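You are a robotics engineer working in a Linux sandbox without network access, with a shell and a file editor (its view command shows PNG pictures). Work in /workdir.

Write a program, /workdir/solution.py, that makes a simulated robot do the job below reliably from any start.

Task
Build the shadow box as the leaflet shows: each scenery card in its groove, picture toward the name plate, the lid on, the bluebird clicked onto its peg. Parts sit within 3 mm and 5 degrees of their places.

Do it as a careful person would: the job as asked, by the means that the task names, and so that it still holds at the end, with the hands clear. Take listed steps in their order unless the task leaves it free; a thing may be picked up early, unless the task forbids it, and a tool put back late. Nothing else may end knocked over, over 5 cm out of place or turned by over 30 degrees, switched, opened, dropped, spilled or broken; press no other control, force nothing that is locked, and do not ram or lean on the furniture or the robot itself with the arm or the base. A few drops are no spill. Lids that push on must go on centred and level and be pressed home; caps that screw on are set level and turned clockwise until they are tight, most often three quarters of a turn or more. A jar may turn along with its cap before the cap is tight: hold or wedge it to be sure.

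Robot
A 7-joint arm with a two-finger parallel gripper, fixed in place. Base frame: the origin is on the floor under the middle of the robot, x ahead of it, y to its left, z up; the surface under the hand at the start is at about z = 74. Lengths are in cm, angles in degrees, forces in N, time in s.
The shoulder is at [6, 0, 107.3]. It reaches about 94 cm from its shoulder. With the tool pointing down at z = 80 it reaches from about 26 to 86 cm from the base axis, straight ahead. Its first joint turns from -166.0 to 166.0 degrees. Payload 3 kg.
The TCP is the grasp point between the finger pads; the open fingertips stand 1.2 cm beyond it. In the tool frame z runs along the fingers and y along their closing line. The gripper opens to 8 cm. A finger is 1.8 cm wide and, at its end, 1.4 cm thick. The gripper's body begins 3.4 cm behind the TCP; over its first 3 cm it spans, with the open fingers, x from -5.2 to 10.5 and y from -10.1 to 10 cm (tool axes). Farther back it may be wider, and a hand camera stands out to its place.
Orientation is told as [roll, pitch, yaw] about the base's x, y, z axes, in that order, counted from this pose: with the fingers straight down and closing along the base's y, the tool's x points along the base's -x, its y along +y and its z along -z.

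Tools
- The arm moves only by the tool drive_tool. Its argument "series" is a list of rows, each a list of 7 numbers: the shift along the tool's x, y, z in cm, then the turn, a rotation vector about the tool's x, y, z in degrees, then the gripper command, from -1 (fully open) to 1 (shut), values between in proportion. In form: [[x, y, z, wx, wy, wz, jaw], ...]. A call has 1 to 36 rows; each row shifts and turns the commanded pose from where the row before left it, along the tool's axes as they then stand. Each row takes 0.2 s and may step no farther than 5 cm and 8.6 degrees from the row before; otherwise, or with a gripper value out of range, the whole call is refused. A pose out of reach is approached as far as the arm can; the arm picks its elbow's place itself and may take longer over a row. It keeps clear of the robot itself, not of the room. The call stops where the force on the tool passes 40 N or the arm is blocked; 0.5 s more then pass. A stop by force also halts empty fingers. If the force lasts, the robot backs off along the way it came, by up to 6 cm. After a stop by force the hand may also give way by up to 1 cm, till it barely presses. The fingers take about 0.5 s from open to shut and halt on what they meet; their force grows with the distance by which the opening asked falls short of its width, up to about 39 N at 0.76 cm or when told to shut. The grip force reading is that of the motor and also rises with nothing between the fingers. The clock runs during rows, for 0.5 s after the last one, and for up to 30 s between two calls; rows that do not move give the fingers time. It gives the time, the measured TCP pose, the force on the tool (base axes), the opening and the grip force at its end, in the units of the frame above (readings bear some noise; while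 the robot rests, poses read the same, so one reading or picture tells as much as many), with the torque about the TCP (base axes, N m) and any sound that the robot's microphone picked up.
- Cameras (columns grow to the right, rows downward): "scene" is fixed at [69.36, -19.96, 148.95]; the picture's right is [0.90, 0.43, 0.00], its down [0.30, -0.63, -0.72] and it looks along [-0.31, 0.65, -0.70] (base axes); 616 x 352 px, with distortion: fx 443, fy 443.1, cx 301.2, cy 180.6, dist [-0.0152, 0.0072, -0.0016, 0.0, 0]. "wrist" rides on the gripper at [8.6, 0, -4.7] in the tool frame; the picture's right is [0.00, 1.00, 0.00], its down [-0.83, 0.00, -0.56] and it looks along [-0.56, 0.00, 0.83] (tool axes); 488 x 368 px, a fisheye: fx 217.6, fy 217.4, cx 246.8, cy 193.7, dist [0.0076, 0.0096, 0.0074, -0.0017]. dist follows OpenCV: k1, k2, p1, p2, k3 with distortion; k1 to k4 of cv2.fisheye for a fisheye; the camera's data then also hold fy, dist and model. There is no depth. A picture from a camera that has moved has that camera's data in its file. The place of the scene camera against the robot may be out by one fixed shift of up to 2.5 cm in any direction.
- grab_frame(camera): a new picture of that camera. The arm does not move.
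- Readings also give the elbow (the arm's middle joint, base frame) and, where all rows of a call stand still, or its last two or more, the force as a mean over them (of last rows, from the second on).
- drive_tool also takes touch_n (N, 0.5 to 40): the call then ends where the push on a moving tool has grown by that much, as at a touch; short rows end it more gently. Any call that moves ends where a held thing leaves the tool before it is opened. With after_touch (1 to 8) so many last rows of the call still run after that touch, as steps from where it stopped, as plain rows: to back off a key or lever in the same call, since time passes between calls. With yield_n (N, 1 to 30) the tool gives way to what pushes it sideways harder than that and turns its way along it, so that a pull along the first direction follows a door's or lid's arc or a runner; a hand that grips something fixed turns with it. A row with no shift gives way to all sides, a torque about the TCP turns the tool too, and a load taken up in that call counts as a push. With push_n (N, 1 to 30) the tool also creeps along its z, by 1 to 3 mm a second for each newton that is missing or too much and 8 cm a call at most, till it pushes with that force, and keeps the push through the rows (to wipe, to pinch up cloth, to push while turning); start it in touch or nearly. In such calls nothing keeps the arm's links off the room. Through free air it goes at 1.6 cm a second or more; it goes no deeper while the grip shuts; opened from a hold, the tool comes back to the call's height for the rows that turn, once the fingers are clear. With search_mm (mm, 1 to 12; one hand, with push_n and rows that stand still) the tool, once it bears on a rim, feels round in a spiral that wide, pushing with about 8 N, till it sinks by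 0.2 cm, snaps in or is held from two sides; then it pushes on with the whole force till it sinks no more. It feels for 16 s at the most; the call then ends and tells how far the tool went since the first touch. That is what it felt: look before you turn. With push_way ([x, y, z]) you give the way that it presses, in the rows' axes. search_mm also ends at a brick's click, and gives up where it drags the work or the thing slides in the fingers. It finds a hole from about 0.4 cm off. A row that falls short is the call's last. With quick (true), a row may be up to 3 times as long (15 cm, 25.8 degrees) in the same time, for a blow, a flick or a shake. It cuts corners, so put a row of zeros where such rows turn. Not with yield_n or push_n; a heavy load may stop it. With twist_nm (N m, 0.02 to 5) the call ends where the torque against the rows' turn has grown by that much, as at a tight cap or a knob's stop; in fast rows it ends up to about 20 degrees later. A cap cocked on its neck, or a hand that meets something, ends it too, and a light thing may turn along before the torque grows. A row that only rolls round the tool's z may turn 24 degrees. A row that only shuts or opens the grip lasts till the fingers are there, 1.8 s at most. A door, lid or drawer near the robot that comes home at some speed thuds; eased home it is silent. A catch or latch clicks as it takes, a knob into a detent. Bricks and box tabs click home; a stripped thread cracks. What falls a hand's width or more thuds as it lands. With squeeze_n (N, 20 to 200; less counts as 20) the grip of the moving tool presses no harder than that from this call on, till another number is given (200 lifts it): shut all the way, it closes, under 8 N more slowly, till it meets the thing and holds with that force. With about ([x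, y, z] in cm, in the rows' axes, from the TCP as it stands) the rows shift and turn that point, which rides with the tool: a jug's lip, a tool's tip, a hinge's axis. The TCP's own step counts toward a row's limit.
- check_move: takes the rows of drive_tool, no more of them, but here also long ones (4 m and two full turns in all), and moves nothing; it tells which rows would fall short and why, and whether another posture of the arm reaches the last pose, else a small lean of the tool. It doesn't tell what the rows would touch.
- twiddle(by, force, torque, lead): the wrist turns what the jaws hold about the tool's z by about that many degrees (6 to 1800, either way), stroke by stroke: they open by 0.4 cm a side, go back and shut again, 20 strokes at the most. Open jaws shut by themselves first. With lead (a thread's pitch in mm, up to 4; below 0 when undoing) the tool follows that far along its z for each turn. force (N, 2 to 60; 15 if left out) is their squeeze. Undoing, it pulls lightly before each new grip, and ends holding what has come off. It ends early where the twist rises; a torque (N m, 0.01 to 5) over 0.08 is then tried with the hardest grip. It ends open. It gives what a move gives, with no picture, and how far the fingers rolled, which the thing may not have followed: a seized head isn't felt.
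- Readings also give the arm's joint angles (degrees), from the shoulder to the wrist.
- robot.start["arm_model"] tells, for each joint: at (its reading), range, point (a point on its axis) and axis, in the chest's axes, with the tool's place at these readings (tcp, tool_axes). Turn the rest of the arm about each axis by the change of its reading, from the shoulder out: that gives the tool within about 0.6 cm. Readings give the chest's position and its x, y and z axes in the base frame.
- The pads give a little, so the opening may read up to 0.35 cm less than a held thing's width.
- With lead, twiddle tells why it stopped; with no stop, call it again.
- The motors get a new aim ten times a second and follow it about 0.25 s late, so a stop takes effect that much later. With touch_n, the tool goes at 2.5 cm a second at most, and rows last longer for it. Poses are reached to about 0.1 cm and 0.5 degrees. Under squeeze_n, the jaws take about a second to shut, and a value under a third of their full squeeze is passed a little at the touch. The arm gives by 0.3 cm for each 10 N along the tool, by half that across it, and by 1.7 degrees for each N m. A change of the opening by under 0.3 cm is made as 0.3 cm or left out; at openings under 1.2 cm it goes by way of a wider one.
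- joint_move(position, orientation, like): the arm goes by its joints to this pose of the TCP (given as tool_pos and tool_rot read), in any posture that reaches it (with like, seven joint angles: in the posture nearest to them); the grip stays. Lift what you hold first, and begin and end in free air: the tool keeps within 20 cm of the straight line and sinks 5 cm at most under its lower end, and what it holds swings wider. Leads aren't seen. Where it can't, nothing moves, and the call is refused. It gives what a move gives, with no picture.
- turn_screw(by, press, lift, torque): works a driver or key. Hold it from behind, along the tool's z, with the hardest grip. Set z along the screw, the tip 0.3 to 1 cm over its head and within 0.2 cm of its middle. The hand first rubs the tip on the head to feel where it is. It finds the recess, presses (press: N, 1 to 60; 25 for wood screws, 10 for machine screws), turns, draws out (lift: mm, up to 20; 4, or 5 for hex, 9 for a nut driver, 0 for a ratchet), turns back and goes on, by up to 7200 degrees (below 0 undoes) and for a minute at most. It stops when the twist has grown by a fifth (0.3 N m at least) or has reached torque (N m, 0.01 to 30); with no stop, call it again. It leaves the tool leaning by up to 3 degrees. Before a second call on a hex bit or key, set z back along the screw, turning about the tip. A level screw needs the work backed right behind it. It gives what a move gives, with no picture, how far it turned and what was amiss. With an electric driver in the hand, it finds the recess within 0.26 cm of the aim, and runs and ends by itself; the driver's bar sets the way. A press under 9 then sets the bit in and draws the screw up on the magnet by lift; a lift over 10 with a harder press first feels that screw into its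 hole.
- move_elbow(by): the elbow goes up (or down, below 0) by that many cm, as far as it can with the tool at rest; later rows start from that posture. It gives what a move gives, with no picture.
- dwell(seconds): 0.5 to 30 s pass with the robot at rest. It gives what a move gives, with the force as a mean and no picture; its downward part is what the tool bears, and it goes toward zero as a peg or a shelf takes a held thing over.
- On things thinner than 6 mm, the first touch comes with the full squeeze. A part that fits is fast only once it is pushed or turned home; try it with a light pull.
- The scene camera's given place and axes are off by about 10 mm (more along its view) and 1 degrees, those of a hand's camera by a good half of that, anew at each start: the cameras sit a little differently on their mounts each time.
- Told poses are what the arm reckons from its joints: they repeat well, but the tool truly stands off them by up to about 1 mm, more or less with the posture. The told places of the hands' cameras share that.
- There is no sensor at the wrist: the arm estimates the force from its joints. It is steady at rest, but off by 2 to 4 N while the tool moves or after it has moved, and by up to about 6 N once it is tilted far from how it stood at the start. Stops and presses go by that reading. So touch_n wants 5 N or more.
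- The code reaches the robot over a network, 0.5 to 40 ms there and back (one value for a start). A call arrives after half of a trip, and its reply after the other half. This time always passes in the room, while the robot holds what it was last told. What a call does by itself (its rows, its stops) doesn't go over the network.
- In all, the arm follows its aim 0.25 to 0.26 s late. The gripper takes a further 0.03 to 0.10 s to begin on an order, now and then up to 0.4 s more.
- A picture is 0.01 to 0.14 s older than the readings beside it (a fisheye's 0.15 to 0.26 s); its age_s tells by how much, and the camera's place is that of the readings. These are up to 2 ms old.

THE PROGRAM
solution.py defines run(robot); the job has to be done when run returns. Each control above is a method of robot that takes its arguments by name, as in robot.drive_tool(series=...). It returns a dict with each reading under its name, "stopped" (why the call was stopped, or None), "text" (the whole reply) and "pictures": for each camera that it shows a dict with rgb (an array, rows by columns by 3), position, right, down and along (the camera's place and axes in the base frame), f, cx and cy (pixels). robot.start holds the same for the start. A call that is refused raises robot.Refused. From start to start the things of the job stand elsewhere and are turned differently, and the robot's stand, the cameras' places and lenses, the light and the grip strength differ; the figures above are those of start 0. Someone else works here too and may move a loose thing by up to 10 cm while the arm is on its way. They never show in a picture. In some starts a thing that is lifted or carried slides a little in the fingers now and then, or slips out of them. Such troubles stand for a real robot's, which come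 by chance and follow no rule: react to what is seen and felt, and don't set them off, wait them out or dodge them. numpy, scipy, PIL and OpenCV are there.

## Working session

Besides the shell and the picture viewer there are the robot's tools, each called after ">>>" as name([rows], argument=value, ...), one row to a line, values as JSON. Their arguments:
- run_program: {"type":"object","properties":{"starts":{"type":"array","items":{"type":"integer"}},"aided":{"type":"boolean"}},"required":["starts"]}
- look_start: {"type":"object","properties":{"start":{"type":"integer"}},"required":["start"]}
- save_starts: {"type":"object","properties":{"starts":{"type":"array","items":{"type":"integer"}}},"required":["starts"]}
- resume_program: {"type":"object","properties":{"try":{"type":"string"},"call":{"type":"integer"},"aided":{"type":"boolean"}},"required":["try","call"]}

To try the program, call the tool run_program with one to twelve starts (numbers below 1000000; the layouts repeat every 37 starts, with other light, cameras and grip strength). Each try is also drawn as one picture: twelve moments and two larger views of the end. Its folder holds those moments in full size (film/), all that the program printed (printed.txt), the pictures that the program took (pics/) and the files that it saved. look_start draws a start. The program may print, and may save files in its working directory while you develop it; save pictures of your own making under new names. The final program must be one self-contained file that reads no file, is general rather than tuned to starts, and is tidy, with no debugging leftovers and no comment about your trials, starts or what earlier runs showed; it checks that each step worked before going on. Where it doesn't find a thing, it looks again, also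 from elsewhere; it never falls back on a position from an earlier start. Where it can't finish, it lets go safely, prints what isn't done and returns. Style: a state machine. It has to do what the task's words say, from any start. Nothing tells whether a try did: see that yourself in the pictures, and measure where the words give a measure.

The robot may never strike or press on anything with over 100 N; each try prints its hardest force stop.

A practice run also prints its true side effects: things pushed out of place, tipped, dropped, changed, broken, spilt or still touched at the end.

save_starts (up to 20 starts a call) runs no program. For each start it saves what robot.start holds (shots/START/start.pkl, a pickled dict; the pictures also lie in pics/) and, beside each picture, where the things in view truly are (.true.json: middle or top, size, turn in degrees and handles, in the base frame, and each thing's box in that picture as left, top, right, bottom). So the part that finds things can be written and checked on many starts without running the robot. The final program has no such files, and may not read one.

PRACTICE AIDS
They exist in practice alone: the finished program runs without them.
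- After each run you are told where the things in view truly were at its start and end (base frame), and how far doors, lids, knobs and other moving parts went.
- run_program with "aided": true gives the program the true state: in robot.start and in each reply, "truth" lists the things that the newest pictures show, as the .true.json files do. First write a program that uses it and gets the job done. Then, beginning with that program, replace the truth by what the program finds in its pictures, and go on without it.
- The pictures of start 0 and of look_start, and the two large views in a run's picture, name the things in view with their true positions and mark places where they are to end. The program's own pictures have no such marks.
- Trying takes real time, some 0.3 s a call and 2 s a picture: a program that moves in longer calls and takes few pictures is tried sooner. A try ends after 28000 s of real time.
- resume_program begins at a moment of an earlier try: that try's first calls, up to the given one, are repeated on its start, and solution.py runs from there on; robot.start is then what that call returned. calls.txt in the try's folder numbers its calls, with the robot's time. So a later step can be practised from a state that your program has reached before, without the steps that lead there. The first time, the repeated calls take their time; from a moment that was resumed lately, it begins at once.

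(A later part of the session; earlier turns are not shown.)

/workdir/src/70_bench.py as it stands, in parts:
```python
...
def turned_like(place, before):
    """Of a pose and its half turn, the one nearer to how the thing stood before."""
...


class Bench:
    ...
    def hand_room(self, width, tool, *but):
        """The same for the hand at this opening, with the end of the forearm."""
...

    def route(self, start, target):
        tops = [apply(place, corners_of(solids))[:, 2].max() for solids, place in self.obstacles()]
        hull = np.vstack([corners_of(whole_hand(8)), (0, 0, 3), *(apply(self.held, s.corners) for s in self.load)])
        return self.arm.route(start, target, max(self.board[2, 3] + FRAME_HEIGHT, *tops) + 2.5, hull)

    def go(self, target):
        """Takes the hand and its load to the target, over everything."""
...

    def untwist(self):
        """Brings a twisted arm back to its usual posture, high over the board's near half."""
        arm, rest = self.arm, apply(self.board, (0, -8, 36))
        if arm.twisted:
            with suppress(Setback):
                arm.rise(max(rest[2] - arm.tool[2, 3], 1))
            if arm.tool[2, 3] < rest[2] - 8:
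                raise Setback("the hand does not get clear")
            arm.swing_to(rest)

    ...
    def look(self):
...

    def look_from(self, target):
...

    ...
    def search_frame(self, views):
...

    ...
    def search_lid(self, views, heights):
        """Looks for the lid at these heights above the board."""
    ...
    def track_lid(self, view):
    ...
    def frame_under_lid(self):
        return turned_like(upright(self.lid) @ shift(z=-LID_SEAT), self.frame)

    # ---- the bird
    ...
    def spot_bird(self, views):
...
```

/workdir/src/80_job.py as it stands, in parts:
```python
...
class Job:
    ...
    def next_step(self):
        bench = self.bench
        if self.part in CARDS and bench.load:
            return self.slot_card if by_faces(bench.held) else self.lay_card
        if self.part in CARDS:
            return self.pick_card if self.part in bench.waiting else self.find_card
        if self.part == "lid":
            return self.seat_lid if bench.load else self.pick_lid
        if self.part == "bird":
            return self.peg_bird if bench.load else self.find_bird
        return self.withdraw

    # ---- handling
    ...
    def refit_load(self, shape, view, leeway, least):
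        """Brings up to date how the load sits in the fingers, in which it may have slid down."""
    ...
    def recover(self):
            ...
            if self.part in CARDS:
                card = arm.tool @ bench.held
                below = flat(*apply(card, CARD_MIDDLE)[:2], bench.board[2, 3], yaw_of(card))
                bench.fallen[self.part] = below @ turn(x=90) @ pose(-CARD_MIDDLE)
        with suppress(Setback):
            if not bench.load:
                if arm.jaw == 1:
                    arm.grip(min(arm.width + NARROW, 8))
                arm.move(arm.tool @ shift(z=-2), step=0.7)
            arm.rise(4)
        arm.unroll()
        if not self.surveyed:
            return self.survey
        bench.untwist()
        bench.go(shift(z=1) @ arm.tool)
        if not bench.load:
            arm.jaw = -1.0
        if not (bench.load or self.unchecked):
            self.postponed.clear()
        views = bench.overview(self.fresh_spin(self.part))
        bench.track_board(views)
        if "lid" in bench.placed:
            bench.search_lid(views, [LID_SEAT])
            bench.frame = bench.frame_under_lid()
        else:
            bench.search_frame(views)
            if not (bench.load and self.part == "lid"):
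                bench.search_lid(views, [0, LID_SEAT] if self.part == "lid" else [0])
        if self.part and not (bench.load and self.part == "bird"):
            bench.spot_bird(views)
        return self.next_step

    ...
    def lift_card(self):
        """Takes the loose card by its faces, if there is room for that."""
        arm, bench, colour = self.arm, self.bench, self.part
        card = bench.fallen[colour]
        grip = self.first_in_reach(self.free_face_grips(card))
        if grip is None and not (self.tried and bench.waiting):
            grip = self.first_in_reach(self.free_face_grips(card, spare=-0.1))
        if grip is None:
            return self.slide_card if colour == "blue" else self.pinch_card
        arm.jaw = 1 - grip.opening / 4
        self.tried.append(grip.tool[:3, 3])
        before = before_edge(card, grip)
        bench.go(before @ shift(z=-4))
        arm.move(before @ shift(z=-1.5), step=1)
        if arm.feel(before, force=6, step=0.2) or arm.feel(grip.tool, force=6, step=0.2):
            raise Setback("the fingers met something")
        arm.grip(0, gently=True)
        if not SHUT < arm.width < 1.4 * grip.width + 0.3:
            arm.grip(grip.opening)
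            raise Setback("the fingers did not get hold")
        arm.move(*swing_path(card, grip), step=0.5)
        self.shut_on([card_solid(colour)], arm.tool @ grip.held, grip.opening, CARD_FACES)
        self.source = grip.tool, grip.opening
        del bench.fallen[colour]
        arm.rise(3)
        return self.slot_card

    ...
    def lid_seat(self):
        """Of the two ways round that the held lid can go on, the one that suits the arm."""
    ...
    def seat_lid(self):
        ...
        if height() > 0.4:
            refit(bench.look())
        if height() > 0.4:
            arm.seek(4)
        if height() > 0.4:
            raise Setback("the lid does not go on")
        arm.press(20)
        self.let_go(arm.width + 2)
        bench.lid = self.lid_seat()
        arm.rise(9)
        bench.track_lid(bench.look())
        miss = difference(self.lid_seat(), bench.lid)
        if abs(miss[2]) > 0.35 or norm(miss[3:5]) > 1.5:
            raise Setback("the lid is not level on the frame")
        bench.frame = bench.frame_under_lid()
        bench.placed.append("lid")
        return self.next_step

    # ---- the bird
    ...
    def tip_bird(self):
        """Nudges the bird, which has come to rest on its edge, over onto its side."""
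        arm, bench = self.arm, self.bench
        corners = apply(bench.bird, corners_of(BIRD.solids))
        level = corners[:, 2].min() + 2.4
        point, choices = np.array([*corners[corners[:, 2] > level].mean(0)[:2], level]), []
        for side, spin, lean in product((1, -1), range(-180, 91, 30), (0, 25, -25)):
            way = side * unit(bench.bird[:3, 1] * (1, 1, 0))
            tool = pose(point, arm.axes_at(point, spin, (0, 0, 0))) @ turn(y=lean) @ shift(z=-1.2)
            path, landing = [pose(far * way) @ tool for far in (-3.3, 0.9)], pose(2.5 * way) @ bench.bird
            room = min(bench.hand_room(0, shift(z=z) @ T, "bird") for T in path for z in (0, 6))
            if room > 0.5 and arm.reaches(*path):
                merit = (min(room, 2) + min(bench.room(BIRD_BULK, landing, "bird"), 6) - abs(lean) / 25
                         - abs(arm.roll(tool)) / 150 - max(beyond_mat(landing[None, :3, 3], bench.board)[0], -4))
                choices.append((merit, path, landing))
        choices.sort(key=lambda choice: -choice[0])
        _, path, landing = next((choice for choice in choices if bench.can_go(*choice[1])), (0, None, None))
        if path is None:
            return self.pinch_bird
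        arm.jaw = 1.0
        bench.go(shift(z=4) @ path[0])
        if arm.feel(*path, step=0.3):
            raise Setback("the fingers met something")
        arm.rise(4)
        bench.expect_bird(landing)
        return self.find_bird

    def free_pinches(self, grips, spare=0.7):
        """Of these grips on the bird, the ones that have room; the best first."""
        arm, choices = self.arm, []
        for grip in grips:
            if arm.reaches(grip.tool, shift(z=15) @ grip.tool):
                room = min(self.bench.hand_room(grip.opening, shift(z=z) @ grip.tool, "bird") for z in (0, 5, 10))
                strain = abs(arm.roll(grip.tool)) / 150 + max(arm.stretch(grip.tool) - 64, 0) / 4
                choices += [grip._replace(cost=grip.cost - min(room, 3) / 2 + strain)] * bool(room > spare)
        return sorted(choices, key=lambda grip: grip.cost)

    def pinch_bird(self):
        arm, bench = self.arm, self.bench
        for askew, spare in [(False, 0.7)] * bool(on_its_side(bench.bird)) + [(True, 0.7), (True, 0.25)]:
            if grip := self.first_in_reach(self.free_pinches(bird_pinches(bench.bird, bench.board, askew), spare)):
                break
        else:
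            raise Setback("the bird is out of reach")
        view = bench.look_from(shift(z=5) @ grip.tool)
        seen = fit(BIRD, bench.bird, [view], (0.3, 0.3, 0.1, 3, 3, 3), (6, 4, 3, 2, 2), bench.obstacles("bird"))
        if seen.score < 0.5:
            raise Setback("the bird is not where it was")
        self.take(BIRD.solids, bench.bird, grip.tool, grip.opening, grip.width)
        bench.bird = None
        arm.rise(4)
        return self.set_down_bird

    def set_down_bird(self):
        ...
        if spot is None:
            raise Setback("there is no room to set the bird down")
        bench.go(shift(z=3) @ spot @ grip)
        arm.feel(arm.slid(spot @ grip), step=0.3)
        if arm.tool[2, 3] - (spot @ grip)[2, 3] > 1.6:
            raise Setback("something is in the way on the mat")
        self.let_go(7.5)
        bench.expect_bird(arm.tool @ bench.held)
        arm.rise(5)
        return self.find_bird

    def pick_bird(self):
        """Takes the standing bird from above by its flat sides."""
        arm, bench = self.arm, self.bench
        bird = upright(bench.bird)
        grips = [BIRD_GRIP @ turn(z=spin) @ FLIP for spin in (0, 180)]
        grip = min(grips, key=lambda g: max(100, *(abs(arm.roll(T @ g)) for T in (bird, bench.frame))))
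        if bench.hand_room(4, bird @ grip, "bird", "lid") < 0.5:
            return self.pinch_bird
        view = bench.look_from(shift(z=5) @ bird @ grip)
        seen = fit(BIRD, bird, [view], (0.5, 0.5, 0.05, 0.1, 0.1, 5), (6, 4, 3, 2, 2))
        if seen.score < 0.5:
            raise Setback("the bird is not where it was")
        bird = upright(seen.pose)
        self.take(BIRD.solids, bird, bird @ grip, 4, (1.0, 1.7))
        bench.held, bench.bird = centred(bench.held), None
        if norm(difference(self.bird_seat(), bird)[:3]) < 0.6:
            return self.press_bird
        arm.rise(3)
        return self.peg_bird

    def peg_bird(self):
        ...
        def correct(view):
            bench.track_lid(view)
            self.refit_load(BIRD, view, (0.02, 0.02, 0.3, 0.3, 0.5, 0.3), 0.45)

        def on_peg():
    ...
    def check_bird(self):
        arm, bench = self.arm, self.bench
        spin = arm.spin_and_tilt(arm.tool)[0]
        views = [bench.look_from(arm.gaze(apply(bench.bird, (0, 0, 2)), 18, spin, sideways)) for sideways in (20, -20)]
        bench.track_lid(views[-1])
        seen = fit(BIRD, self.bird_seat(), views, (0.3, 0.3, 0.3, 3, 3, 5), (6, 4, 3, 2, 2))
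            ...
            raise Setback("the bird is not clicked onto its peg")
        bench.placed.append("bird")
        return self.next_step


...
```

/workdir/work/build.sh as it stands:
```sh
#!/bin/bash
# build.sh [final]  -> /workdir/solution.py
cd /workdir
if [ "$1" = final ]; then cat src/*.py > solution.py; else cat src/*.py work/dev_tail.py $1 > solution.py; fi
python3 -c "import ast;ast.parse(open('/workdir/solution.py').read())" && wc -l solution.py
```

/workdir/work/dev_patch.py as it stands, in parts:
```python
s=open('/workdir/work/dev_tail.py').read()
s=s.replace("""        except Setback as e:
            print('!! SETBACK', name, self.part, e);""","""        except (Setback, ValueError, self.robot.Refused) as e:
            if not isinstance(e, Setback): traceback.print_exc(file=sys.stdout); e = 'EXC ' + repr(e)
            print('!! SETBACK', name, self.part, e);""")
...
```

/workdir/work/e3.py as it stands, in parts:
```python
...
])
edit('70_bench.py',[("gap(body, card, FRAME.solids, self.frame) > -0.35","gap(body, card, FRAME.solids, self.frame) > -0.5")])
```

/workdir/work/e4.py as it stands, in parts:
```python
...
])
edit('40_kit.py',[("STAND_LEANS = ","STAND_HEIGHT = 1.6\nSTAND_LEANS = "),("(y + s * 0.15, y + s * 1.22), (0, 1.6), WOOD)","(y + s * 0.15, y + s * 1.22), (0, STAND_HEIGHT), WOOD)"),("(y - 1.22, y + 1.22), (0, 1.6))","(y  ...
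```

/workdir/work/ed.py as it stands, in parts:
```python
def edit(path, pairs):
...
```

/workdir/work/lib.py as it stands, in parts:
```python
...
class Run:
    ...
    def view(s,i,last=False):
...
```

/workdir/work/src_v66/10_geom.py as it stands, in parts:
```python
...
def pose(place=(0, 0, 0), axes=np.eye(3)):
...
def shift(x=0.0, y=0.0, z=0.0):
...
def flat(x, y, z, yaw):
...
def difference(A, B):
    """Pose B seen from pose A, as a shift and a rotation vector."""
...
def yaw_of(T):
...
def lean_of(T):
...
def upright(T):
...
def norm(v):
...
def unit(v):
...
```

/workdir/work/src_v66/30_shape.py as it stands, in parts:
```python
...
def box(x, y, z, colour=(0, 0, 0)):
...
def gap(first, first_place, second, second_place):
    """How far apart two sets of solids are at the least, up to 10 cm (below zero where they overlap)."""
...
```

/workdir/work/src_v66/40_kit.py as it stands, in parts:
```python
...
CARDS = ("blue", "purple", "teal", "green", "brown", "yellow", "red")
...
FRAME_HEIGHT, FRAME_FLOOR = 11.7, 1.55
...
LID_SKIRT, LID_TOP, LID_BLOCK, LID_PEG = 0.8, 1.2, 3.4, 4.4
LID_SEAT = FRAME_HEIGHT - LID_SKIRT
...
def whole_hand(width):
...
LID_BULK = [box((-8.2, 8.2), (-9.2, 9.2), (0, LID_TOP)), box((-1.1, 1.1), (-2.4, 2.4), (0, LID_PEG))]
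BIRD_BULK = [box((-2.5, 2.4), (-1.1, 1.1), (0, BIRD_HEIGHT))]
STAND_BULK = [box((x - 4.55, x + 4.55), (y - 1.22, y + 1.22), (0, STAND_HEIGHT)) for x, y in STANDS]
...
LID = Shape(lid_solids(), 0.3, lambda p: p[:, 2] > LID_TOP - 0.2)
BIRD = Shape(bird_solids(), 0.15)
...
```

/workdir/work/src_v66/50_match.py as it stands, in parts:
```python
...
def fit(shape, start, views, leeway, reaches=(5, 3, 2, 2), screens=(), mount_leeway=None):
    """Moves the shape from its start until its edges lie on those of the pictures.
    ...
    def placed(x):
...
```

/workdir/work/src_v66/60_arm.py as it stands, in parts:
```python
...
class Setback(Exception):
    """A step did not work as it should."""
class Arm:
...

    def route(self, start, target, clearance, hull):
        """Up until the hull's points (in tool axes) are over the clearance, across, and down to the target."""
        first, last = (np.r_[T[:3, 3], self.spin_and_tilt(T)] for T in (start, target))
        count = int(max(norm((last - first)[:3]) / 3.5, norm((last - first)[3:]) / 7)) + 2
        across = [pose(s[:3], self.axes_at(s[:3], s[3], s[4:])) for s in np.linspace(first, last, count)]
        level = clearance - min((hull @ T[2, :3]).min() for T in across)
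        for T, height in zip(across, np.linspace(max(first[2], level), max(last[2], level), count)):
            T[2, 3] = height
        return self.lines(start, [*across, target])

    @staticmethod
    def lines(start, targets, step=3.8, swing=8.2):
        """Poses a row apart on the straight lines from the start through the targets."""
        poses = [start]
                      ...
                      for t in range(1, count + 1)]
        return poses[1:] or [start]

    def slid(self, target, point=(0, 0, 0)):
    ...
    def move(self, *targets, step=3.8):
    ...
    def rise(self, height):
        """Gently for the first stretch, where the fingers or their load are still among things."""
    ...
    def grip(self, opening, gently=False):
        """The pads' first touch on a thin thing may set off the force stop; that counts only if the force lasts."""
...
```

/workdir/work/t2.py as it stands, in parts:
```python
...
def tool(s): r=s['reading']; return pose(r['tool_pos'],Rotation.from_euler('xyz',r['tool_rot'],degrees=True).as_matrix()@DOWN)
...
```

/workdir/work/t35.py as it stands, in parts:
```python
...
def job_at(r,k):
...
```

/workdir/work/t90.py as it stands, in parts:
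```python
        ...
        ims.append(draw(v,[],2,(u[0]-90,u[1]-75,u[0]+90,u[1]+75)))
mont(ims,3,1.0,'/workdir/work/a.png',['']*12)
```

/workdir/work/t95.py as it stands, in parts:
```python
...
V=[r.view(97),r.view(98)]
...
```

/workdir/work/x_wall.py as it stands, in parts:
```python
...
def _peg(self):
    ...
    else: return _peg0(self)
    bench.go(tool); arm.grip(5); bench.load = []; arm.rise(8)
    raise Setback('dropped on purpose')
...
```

```bash
cd /workdir; cat > work/t101.py <<'E'
import sys; sys.path.insert(0,'work')
from lib import *
r=Run('070_start3043')
lid=r.V[66]['lid']
for i in range(66,76):
    v=r.view(i); s=fit(LID,lid,[v],(1,1,.5,3,3,4),(8,5,3,2,2))
    print(i,r.V[i]['where'],r.V[i]['call'],s.pose[:3,3].round(2),round(lean_of(s.pose),2),round(s.score,2),s.count)
E
python3 work/t101.py; grep -n "bench.load\b" src/80_job.py | cut -c1-140; grep -n "shift(z=1) @" src/*.py
```

```text
66 look_at_bird<search_bird<find_bird 283 [28.6  53.45 86.01] 0.1 0.91 417
67 look_at_bird<search_bird<find_bird 285 [28.63 53.46 85.98] 0.49 0.74 311
68 pinch_bird 288 [28.61 52.9  86.39] 3.73 0.1 140
69 set_down_bird 295 [28.92 53.15 86.3 ] 1.92 0.08 38
70 look_at_bird<search_bird<find_bird 305 [28.19 54.31 86.45] 2.88 0.88 266
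71 look_at_bird<search_bird<find_bird 307 [28.76 53.39 86.02] 0.56 0.0 0
72 look_at_bird<search_bird<find_bird 314 [28.01 54.5  86.36] 2.87 0.85 287
73 look_at_bird<search_bird<find_bird 316 [28.76 53.39 86.02] 0.56 0.0 0
74 pinch_bird 319 [28.76 53.39 86.02] 0.56 0.0 0
75 set_down_bird 326 [28.76 53.39 86.02] 0.56 0.0 0
50:        if self.part in CARDS and bench.load:
55:            return self.seat_lid if bench.load else self.pick_lid
57:            return self.peg_bird if bench.load else self.find_bird
71:        bench.load, bench.held = solids, inverse(arm.tool) @ place
88:        self.bench.load = []
149:        if bench.load and arm.width < SHUT:
150:            bench.load = []
156:            if not bench.load:
166:        if not bench.load:
168:        if not (bench.load or self.unchecked):
177:            if not (bench.load and self.part == "lid"):
179:        if self.part and not (bench.load and self.part == "bird"):
184:        if self.bench.load:
262:            return (beyond_mat(apply(card, corners_of(bench.load)), bench.board).max() < -1
264:                    and bench.room(bench.load, card) > spare
src/80_job.py:165:        bench.go(shift(z=1) @ arm.tool)
src/80_job.py:198:        self.bench.go(shift(z=1) @ self.arm.tool)
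```

```bash
cd /workdir; grep -n "def unit" -A3 src/10_geom.py; cp -r src work/src_v70; cat > /tmp/e.py <<'E'
import sys; sys.path.insert(0,'/workdir/work')
from ed import edit
edit('40_kit.py',[("BIRD_BULK = [box(","LID_SHADOW = [box((-8.2, 8.2), (-9.2, 9.2), (-LID_SEAT, LID_TOP))]  # the lid and all that is under it\nBIRD_BULK = [box(")])
edit('70_bench.py',[
('''    def route(self, start, target):
''','''    def past_lid(self, tool):
        """The tool pose, moved off the frame as far as the hand and its load need to pass the lid's rim."""
        if self.lid is not None and self.lid[2, 3] > self.board[2, 3] + FRAME_HEIGHT / 2:
            hand = whole_hand(max(self.arm.width, 4 - 4 * self.arm.jaw))
            away = unit((tool[:3, 3] - self.lid[:3, 3]) * (1, 1, 0))
            for T in (tool, *(pose(far * away) @ tool for far in (0.7, 1.4, 2.1, 2.8))):
                if min(gap(hand, T, LID_SHADOW, self.lid), gap(self.load, T @ self.held, LID_SHADOW, self.lid)) > 0.6:
                    return T
        return tool

    def route(self, start, target):
'''),
('''        return self.arm.route(start, target, max(self.board[2, 3] + FRAME_HEIGHT, *tops) + 2.5, hull)
''','''        clearance = max(self.board[2, 3] + FRAME_HEIGHT, *tops) + 2.5
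        first, last = self.past_lid(start), self.past_lid(target)
        return self.arm.lines(start, [first, *self.arm.across(first, last, clearance, hull), last, target])
'''),
('''    def untwist(self):
''','''    def climb(self):
        """Takes the hand up until it and its load are over everything."""
        self.go(max(self.route(self.arm.tool, self.arm.tool), key=lambda T: T[2, 3]))

    def untwist(self):
'''),
('''        return turned_like(upright(self.lid) @ shift(z=-LID_SEAT), self.frame)
''','''        return turned_like(flat(*self.lid[:2, 3], self.frame[2, 3], yaw_of(self.lid)), self.frame)

    def check_lid(self):
        """The lid counts as built in only while it sits level on the frame; it then tells where the frame is."""
        if abs(self.lid[2, 3] - self.frame[2, 3] - LID_SEAT) > 0.33 or lean_of(self.lid) > 2.4:
            self.placed.remove("lid")
            raise Setback("the lid is not level on the frame")
        self.frame = self.frame_under_lid()
'''),
])
edit('60_arm.py',[
('''    def route(self, start, target, clearance, hull):
        """Up until the hull's points (in tool axes) are over the clearance, across, and down to the target."""
''','''    def across(self, start, target, clearance, hull):
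        """Poses from over the start to over the target that keep the hull's points (in tool axes) over a clearance."""
'''),
('''        across = [pose(s[:3]''','''        poses = [pose(s[:3]'''),
('''.min() for T in across)''','''.min() for T in poses)'''),
('''in zip(across, np''','''in zip(poses, np'''),
('''        return self.lines(start, [*across, target])
''','''        return poses
'''),
])
edit('80_job.py',[
('''        bench = self.bench
        if self.part in CARDS and bench.load:
''','''        bench = self.bench
        if bench.load is BIRD.solids:
            return self.peg_bird if self.part == "bird" else self.set_down_bird
        if self.part in CARDS and bench.load:
'''),
('''        if self.part == "bird":
            return self.peg_bird if bench.load else self.find_bird
        return self.withdraw
''','''        return self.find_bird if self.part == "bird" else self.withdraw
'''),
('''                arm.move(arm.tool @ shift(z=-2), step=0.7)
            arm.rise(4)
''','''                arm.move(arm.tool @ shift(z=-2), step=0.7)
            if self.part == "bird":
                arm.move(bench.past_lid(arm.tool), step=0.7)
            arm.rise(4)
'''),
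('''        bench.go(shift(z=1) @ arm.tool)
''','''        bench.climb()
'''),
('''        self.bench.go(shift(z=1) @ self.arm.tool)
''','''        self.bench.climb()
'''),
('''        if "lid" in bench.placed:
            bench.search_lid(views, [LID_SEAT])
            bench.frame = bench.frame_under_lid()
        else:
            bench.search_frame(views)
            if not (bench.load and self.part == "lid"):
                bench.search_lid(views, [0, LID_SEAT] if self.part == "lid" else [0])
        if self.part and not (bench.load and self.part == "bird"):
            bench.spot_bird(views)
''','''        if "lid" not in bench.placed:
            bench.search_frame(views)
        if bench.load is not LID.solids:
            bench.search_lid(views, [0] if self.part in CARDS else [0, LID_SEAT])
        if "lid" in bench.placed:
            bench.check_lid()
        if "bird" not in bench.placed and bench.load is not BIRD.solids:
            bench.spot_bird(views)
'''),
('''        bench.lid = self.lid_seat()
        arm.rise(9)
        bench.track_lid(bench.look())
        miss = difference(self.lid_seat(), bench.lid)
        if abs(miss[2]) > 0.35 or norm(miss[3:5]) > 1.5:
            raise Setback("the lid is not level on the frame")
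        bench.frame = bench.frame_under_lid()
        bench.placed.append("lid")
        return self.next_step
''','''        bench.lid = self.lid_seat()
        bench.placed.append("lid")
        arm.rise(9)
        bench.track_lid(bench.look())
        bench.check_lid()
        return self.next_step
'''),
('''"bird") for T in path for z in (0, 6))''','''"bird") for T in path for z in (0, 2, 4))'''),
('''                room = min(self.bench.hand_room(grip.opening, shift(z=z) @ grip.tool, "bird") for z in (0, 5, 10))
''','''                way_in = (shift(z=z) @ grip.tool for z in np.linspace(0, 5, 5))
                room = min(self.bench.hand_room(grip.opening, tool, "bird") for tool in way_in)
'''),
('''        view = bench.look_from(shift(z=5) @ grip.tool)
        seen = fit(BIRD, bench.bird,''','''        arm.jaw = 1 - grip.opening / 4
        view = bench.look_from(shift(z=5) @ grip.tool)
        seen = fit(BIRD, bench.bird,'''),
('''        arm.rise(5)
        return self.find_bird
''','''        arm.rise(5)
        return self.next_step
'''),
('''bird @ grip, "bird", "lid") < 0.5:''','''bird @ grip, "bird", "lid") < 1.1:'''),
('''            bench.track_lid(view)
            self.refit_load(BIRD''','''            bench.track_lid(view)
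            bench.check_lid()
            self.refit_load(BIRD'''),
('''        bench.placed.append("bird")
''','''        bench.placed.append("bird")
        bench.check_lid()
'''),
])
E
python3 /tmp/e.py; grep -n "arm.route\|\.route(" src/*.py; sed -i 's/bench.load = \[\]; arm.rise(8)/bench.load = []/' work/x_wall.py; work/build.sh; awk 'length>120' src/*.py; cat work/t35.py | head -30
```

```text
88:def unit(v):
89-    return np.asarray(v) / norm(v)
90-
91-
src/70_bench.py:119:        route = self.route(self.arm.tool, target)
src/70_bench.py:126:        self.go(max(self.route(self.arm.tool, self.arm.tool), key=lambda T: T[2, 3]))
src/70_bench.py:144:        route = [T for start, target in zip(starts, targets) for T in self.route(start, target)]
2592 solution.py
from t34 import *
def job_at(r,k):
    name,n,blob=r.L['states'][k]; snap=pickle.loads(blob)
    job=Job.__new__(Job); arm=Arm.__new__(Arm); bench=Bench.__new__(Bench)
    vars(job).update({'tried':[],'jammed':False,**snap['job']},arm=arm,bench=bench); vars(arm).update(snap['arm'],reading=[c[2] for c in r.C[:n] if 'joint angles' in c[2]][-1]); vars(bench).update(snap['bench'],arm=arm)
    L=snap['load']; bench.load=[] if not L else [card_solid(L)] if L in CARDS else LID.solids if L=='lid' else BIRD.solids
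    if getattr(bench,'table',None) is None:
        V=[r.view(i,True) for i in range(3)]; b=bench.board; bench.board=r.V[11]['board']; bench.find_table(V); bench.board=b
    arm.manages=lambda poses: True
    return job
if __name__=='__main__':
    for name in ('024_start6','024_start12','024_start13','024_start0'):
        r=Run(name); a=[]
        for n,k,out,w in r.C:
            if n=='drive_tool':
                J,A=joints(r,out['joint angles']); T=tool_of(out); x,y,_=apply(inverse(T),J[0]+20*UP); c=apply(inverse(T),J[5]+4*A[5]); a.append(wrap(np.degrees(np.arctan2(c[1],c[0])-np.arctan2(y,x))))
        print(name,np.percentile(a,[0,5,50,95,100]))
        k=[s[0] for s in r.L['states']].index('pinch_bird'); job=job_at(r,k); arm,bench=job.arm,job.bench
        print(' bird',apply(inverse(bench.board),bench.bird[:3,3]),yaw_of(bench.bird),lean_of(bench.bird))
        for g in bird_pinches(bench.bird,bench.board):
            if standing(g.held) is not None:
                print('  ',round(g.cost,1),round(lean_of(g.tool@FLIP)),'room',np.round([bench.room(whole_hand(g.opening),shift(z=z)@g.tool,'bird') for z in (0,5,10)],1),'roll',round(arm.roll(g.tool)),'stretch',round(arm.stretch(g.tool)))
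        n=r.L['states'][k][1]
        for c in r.C[n:n+4]:
            if c[0]=='check_move': print('  ',c[2]['text'][:250])
```

```bash
cd /workdir; sed -i 's/away = unit((tool\[:3, 3\] - self.lid\[:3, 3\]) \* (1, 1, 0))/away = unit((tool[:3, 3] - self.lid[:3, 3]) * (1, 1, 0) + 1e-9)/' src/70_bench.py; work/build.sh
cat > work/t102.py <<'E'
import sys,glob,time; sys.path.insert(0,'work')
from t35 import *
n=0
for d in sorted(glob.glob('runs/070_*')+glob.glob('runs/067_start3035')+glob.glob('runs/055_start11')):
    r=Run(d.split('/')[-1])
    for k,(name,c,blob) in enumerate(r.L['states']):
        if name!='recover': continue
        job=job_at(r,k); b=job.bench
        if 'lid' not in b.placed: continue
        idx=[i for i,v in enumerate(r.V) if v['call']>=c and 'overview' in v['where']][:3]
        if len(idx)<3 or n>=14: continue
        V=[r.view(i) for i in idx]; t=time.time(); n+=1
        try:
            b.search_lid(V,[0,LID_SEAT]); dz=b.lid[2,3]-b.frame[2,3]-LID_SEAT; print(d[5:],k,round(dz,2),round(lean_of(b.lid),2),round(time.time()-t,1))
        except Setback as e: print(d,k,e)
E
timeout 500 python3 work/t102.py; python3 work/resume.py 070_start3043 37
```

```text
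2592 solution.py
055_start11 38 0.06 0.24 2.1
055_start11 42 -0.04 0.16 2.0
055_start11 46 0.07 0.44 1.9
055_start11 52 0.01 0.21 1.9
055_start11 61 -0.08 0.27 2.0
055_start11 68 0.09 0.43 1.9
067_start3035 31 0.01 0.3 2.0
067_start3035 38 0.03 0.2 1.9
067_start3035 39 0.01 0.28 1.9
067_start3035 43 0.06 0.25 2.0
067_start3035 50 -0.01 0.41 2.1
067_start3035 52 -0.06 0.34 2.0
067_start3035 56 0.01 0.3 2.1
067_start3035 58 -0.02 0.28 2.0
2594 solution.py
try 070_start3043 call 281 find_bird
```

>>> resume_program(try="070_start3043", call=281, aided=true)

```text
start 3043: the program ran to its end; ended at 589 s after 49 calls; force stops 0; side effects: none; picture: runs/071_start3043/film.png
truly, at the start (base frame, cm): shadow box frame middle [28.1, 52.7, 80.7], turned -45.0 degrees; blue scenery card middle [10.9, 84.2, 79.9], turned -45.0 degrees; purple scenery card middle [12.2, 63.0, 79.9], turned -45.0 degrees; teal scenery card middle [0.9, 74.3, 79.9], turned -45.0 degrees; green scenery card middle [22.1, 72.8, 79.9], turned -45.0 degrees; brown scenery card middle [7.1, 57.9, 79.9], turned -45.0 degrees; yellow scenery card middle [5.9, 79.3, 79.9], turned -45.0 degrees; red scenery card middle [17.0, 67.8, 79.9], turned -45.0 degrees; shadow box lid middle [43.9, 38.8, 77.1], turned -45.0 degrees; wooden bluebird middle [28.2, 28.9, 75.6], turned -73.0 degrees
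truly, at the end (base frame, cm): shadow box frame middle [28.1, 52.8, 80.7], turned -45.0 degrees; blue scenery card middle [33.7, 58.5, 81.5], turned -45.0 degrees; purple scenery card middle [32.1, 56.8, 81.5], turned -44.0 degrees; teal scenery card middle [30.3, 55.1, 81.5], turned -45.0 degrees; green scenery card middle [28.7, 53.5, 81.5], turned -44.0 degrees; brown scenery card middle [27.0, 51.7, 81.5], turned -44.0 degrees; yellow scenery card middle [25.3, 50.0, 81.5], turned -45.0 degrees; red scenery card middle [23.7, 48.2, 81.5], turned -44.0 degrees; shadow box lid middle [28.7, 53.5, 88.0], turned -44.0 degrees; wooden bluebird middle [28.7, 53.5, 91.1], turned -45.0 degrees; shadow box project board middle [27.7, 52.3, 75.2], turned -45.0 degrees; shadow box leaflet middle [54.9, 67.7, 87.3], turned -50.0 degrees
The shadow box is built.
SETBACKS [] heard [('feel<peg_bird', 'snap')]
cpu 11 s, calls 330, views 11
```

```bash
cd /workdir; python3 work/resume.py 070_start3043 48
```

```text
2594 solution.py
try 070_start3043 call 345 peg_bird
```

>>> resume_program(try="070_start3043", call=345, aided=true)

```text
start 3043: the program ran to its end; ended at 758 s after 74 calls; force stops 0; side effects: none; picture: runs/072_start3043/film.png
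truly, at the start (base frame, cm): shadow box frame middle [28.1, 52.7, 80.7], turned -45.0 degrees; blue scenery card middle [10.9, 84.2, 79.9], turned -45.0 degrees; purple scenery card middle [12.2, 63.0, 79.9], turned -45.0 degrees; teal scenery card middle [0.9, 74.3, 79.9], turned -45.0 degrees; green scenery card middle [22.1, 72.8, 79.9], turned -45.0 degrees; brown scenery card middle [7.1, 57.9, 79.9], turned -45.0 degrees; yellow scenery card middle [5.9, 79.3, 79.9], turned -45.0 degrees; red scenery card middle [17.0, 67.8, 79.9], turned -45.0 degrees; shadow box lid middle [43.9, 38.8, 77.1], turned -45.0 degrees; wooden bluebird middle [28.2, 28.9, 75.6], turned -73.0 degrees
truly, at the end (base frame, cm): shadow box frame middle [28.1, 52.8, 80.7], turned -44.0 degrees; blue scenery card middle [33.7, 58.5, 81.5], turned -44.0 degrees; purple scenery card middle [32.0, 56.8, 81.5], turned -44.0 degrees; teal scenery card middle [30.3, 55.2, 81.5], turned -44.0 degrees; green scenery card middle [28.6, 53.5, 81.5], turned -44.0 degrees; brown scenery card middle [27.0, 51.7, 81.5], turned -44.0 degrees; yellow scenery card middle [25.3, 50.0, 81.5], turned -44.0 degrees; red scenery card middle [23.7, 48.2, 81.5], turned -44.0 degrees; shadow box lid middle [28.8, 53.4, 88.0], turned -44.0 degrees; wooden bluebird middle [28.8, 53.4, 91.1], turned -44.0 degrees; shadow box project board middle [27.7, 52.3, 75.2], turned -45.0 degrees; shadow box leaflet middle [54.9, 67.7, 87.3], turned -50.0 degrees
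The shadow box is built.
SETBACKS [('peg_bird', 'bird', 'the lid is not where it was'), ('recover', 'lid', 'the lid is not level on the frame')] heard [('feel<peg_bird', 'snap')]
cpu 10 s, calls 419, views 21
```

```bash
cd /workdir; cp -r src work/src_v72; work/build.sh final; python3 work/unused.py; awk 'length>120' solution.py; cp solution.py work/final_073.py
```

```text
2495 solution.py
once: []
```

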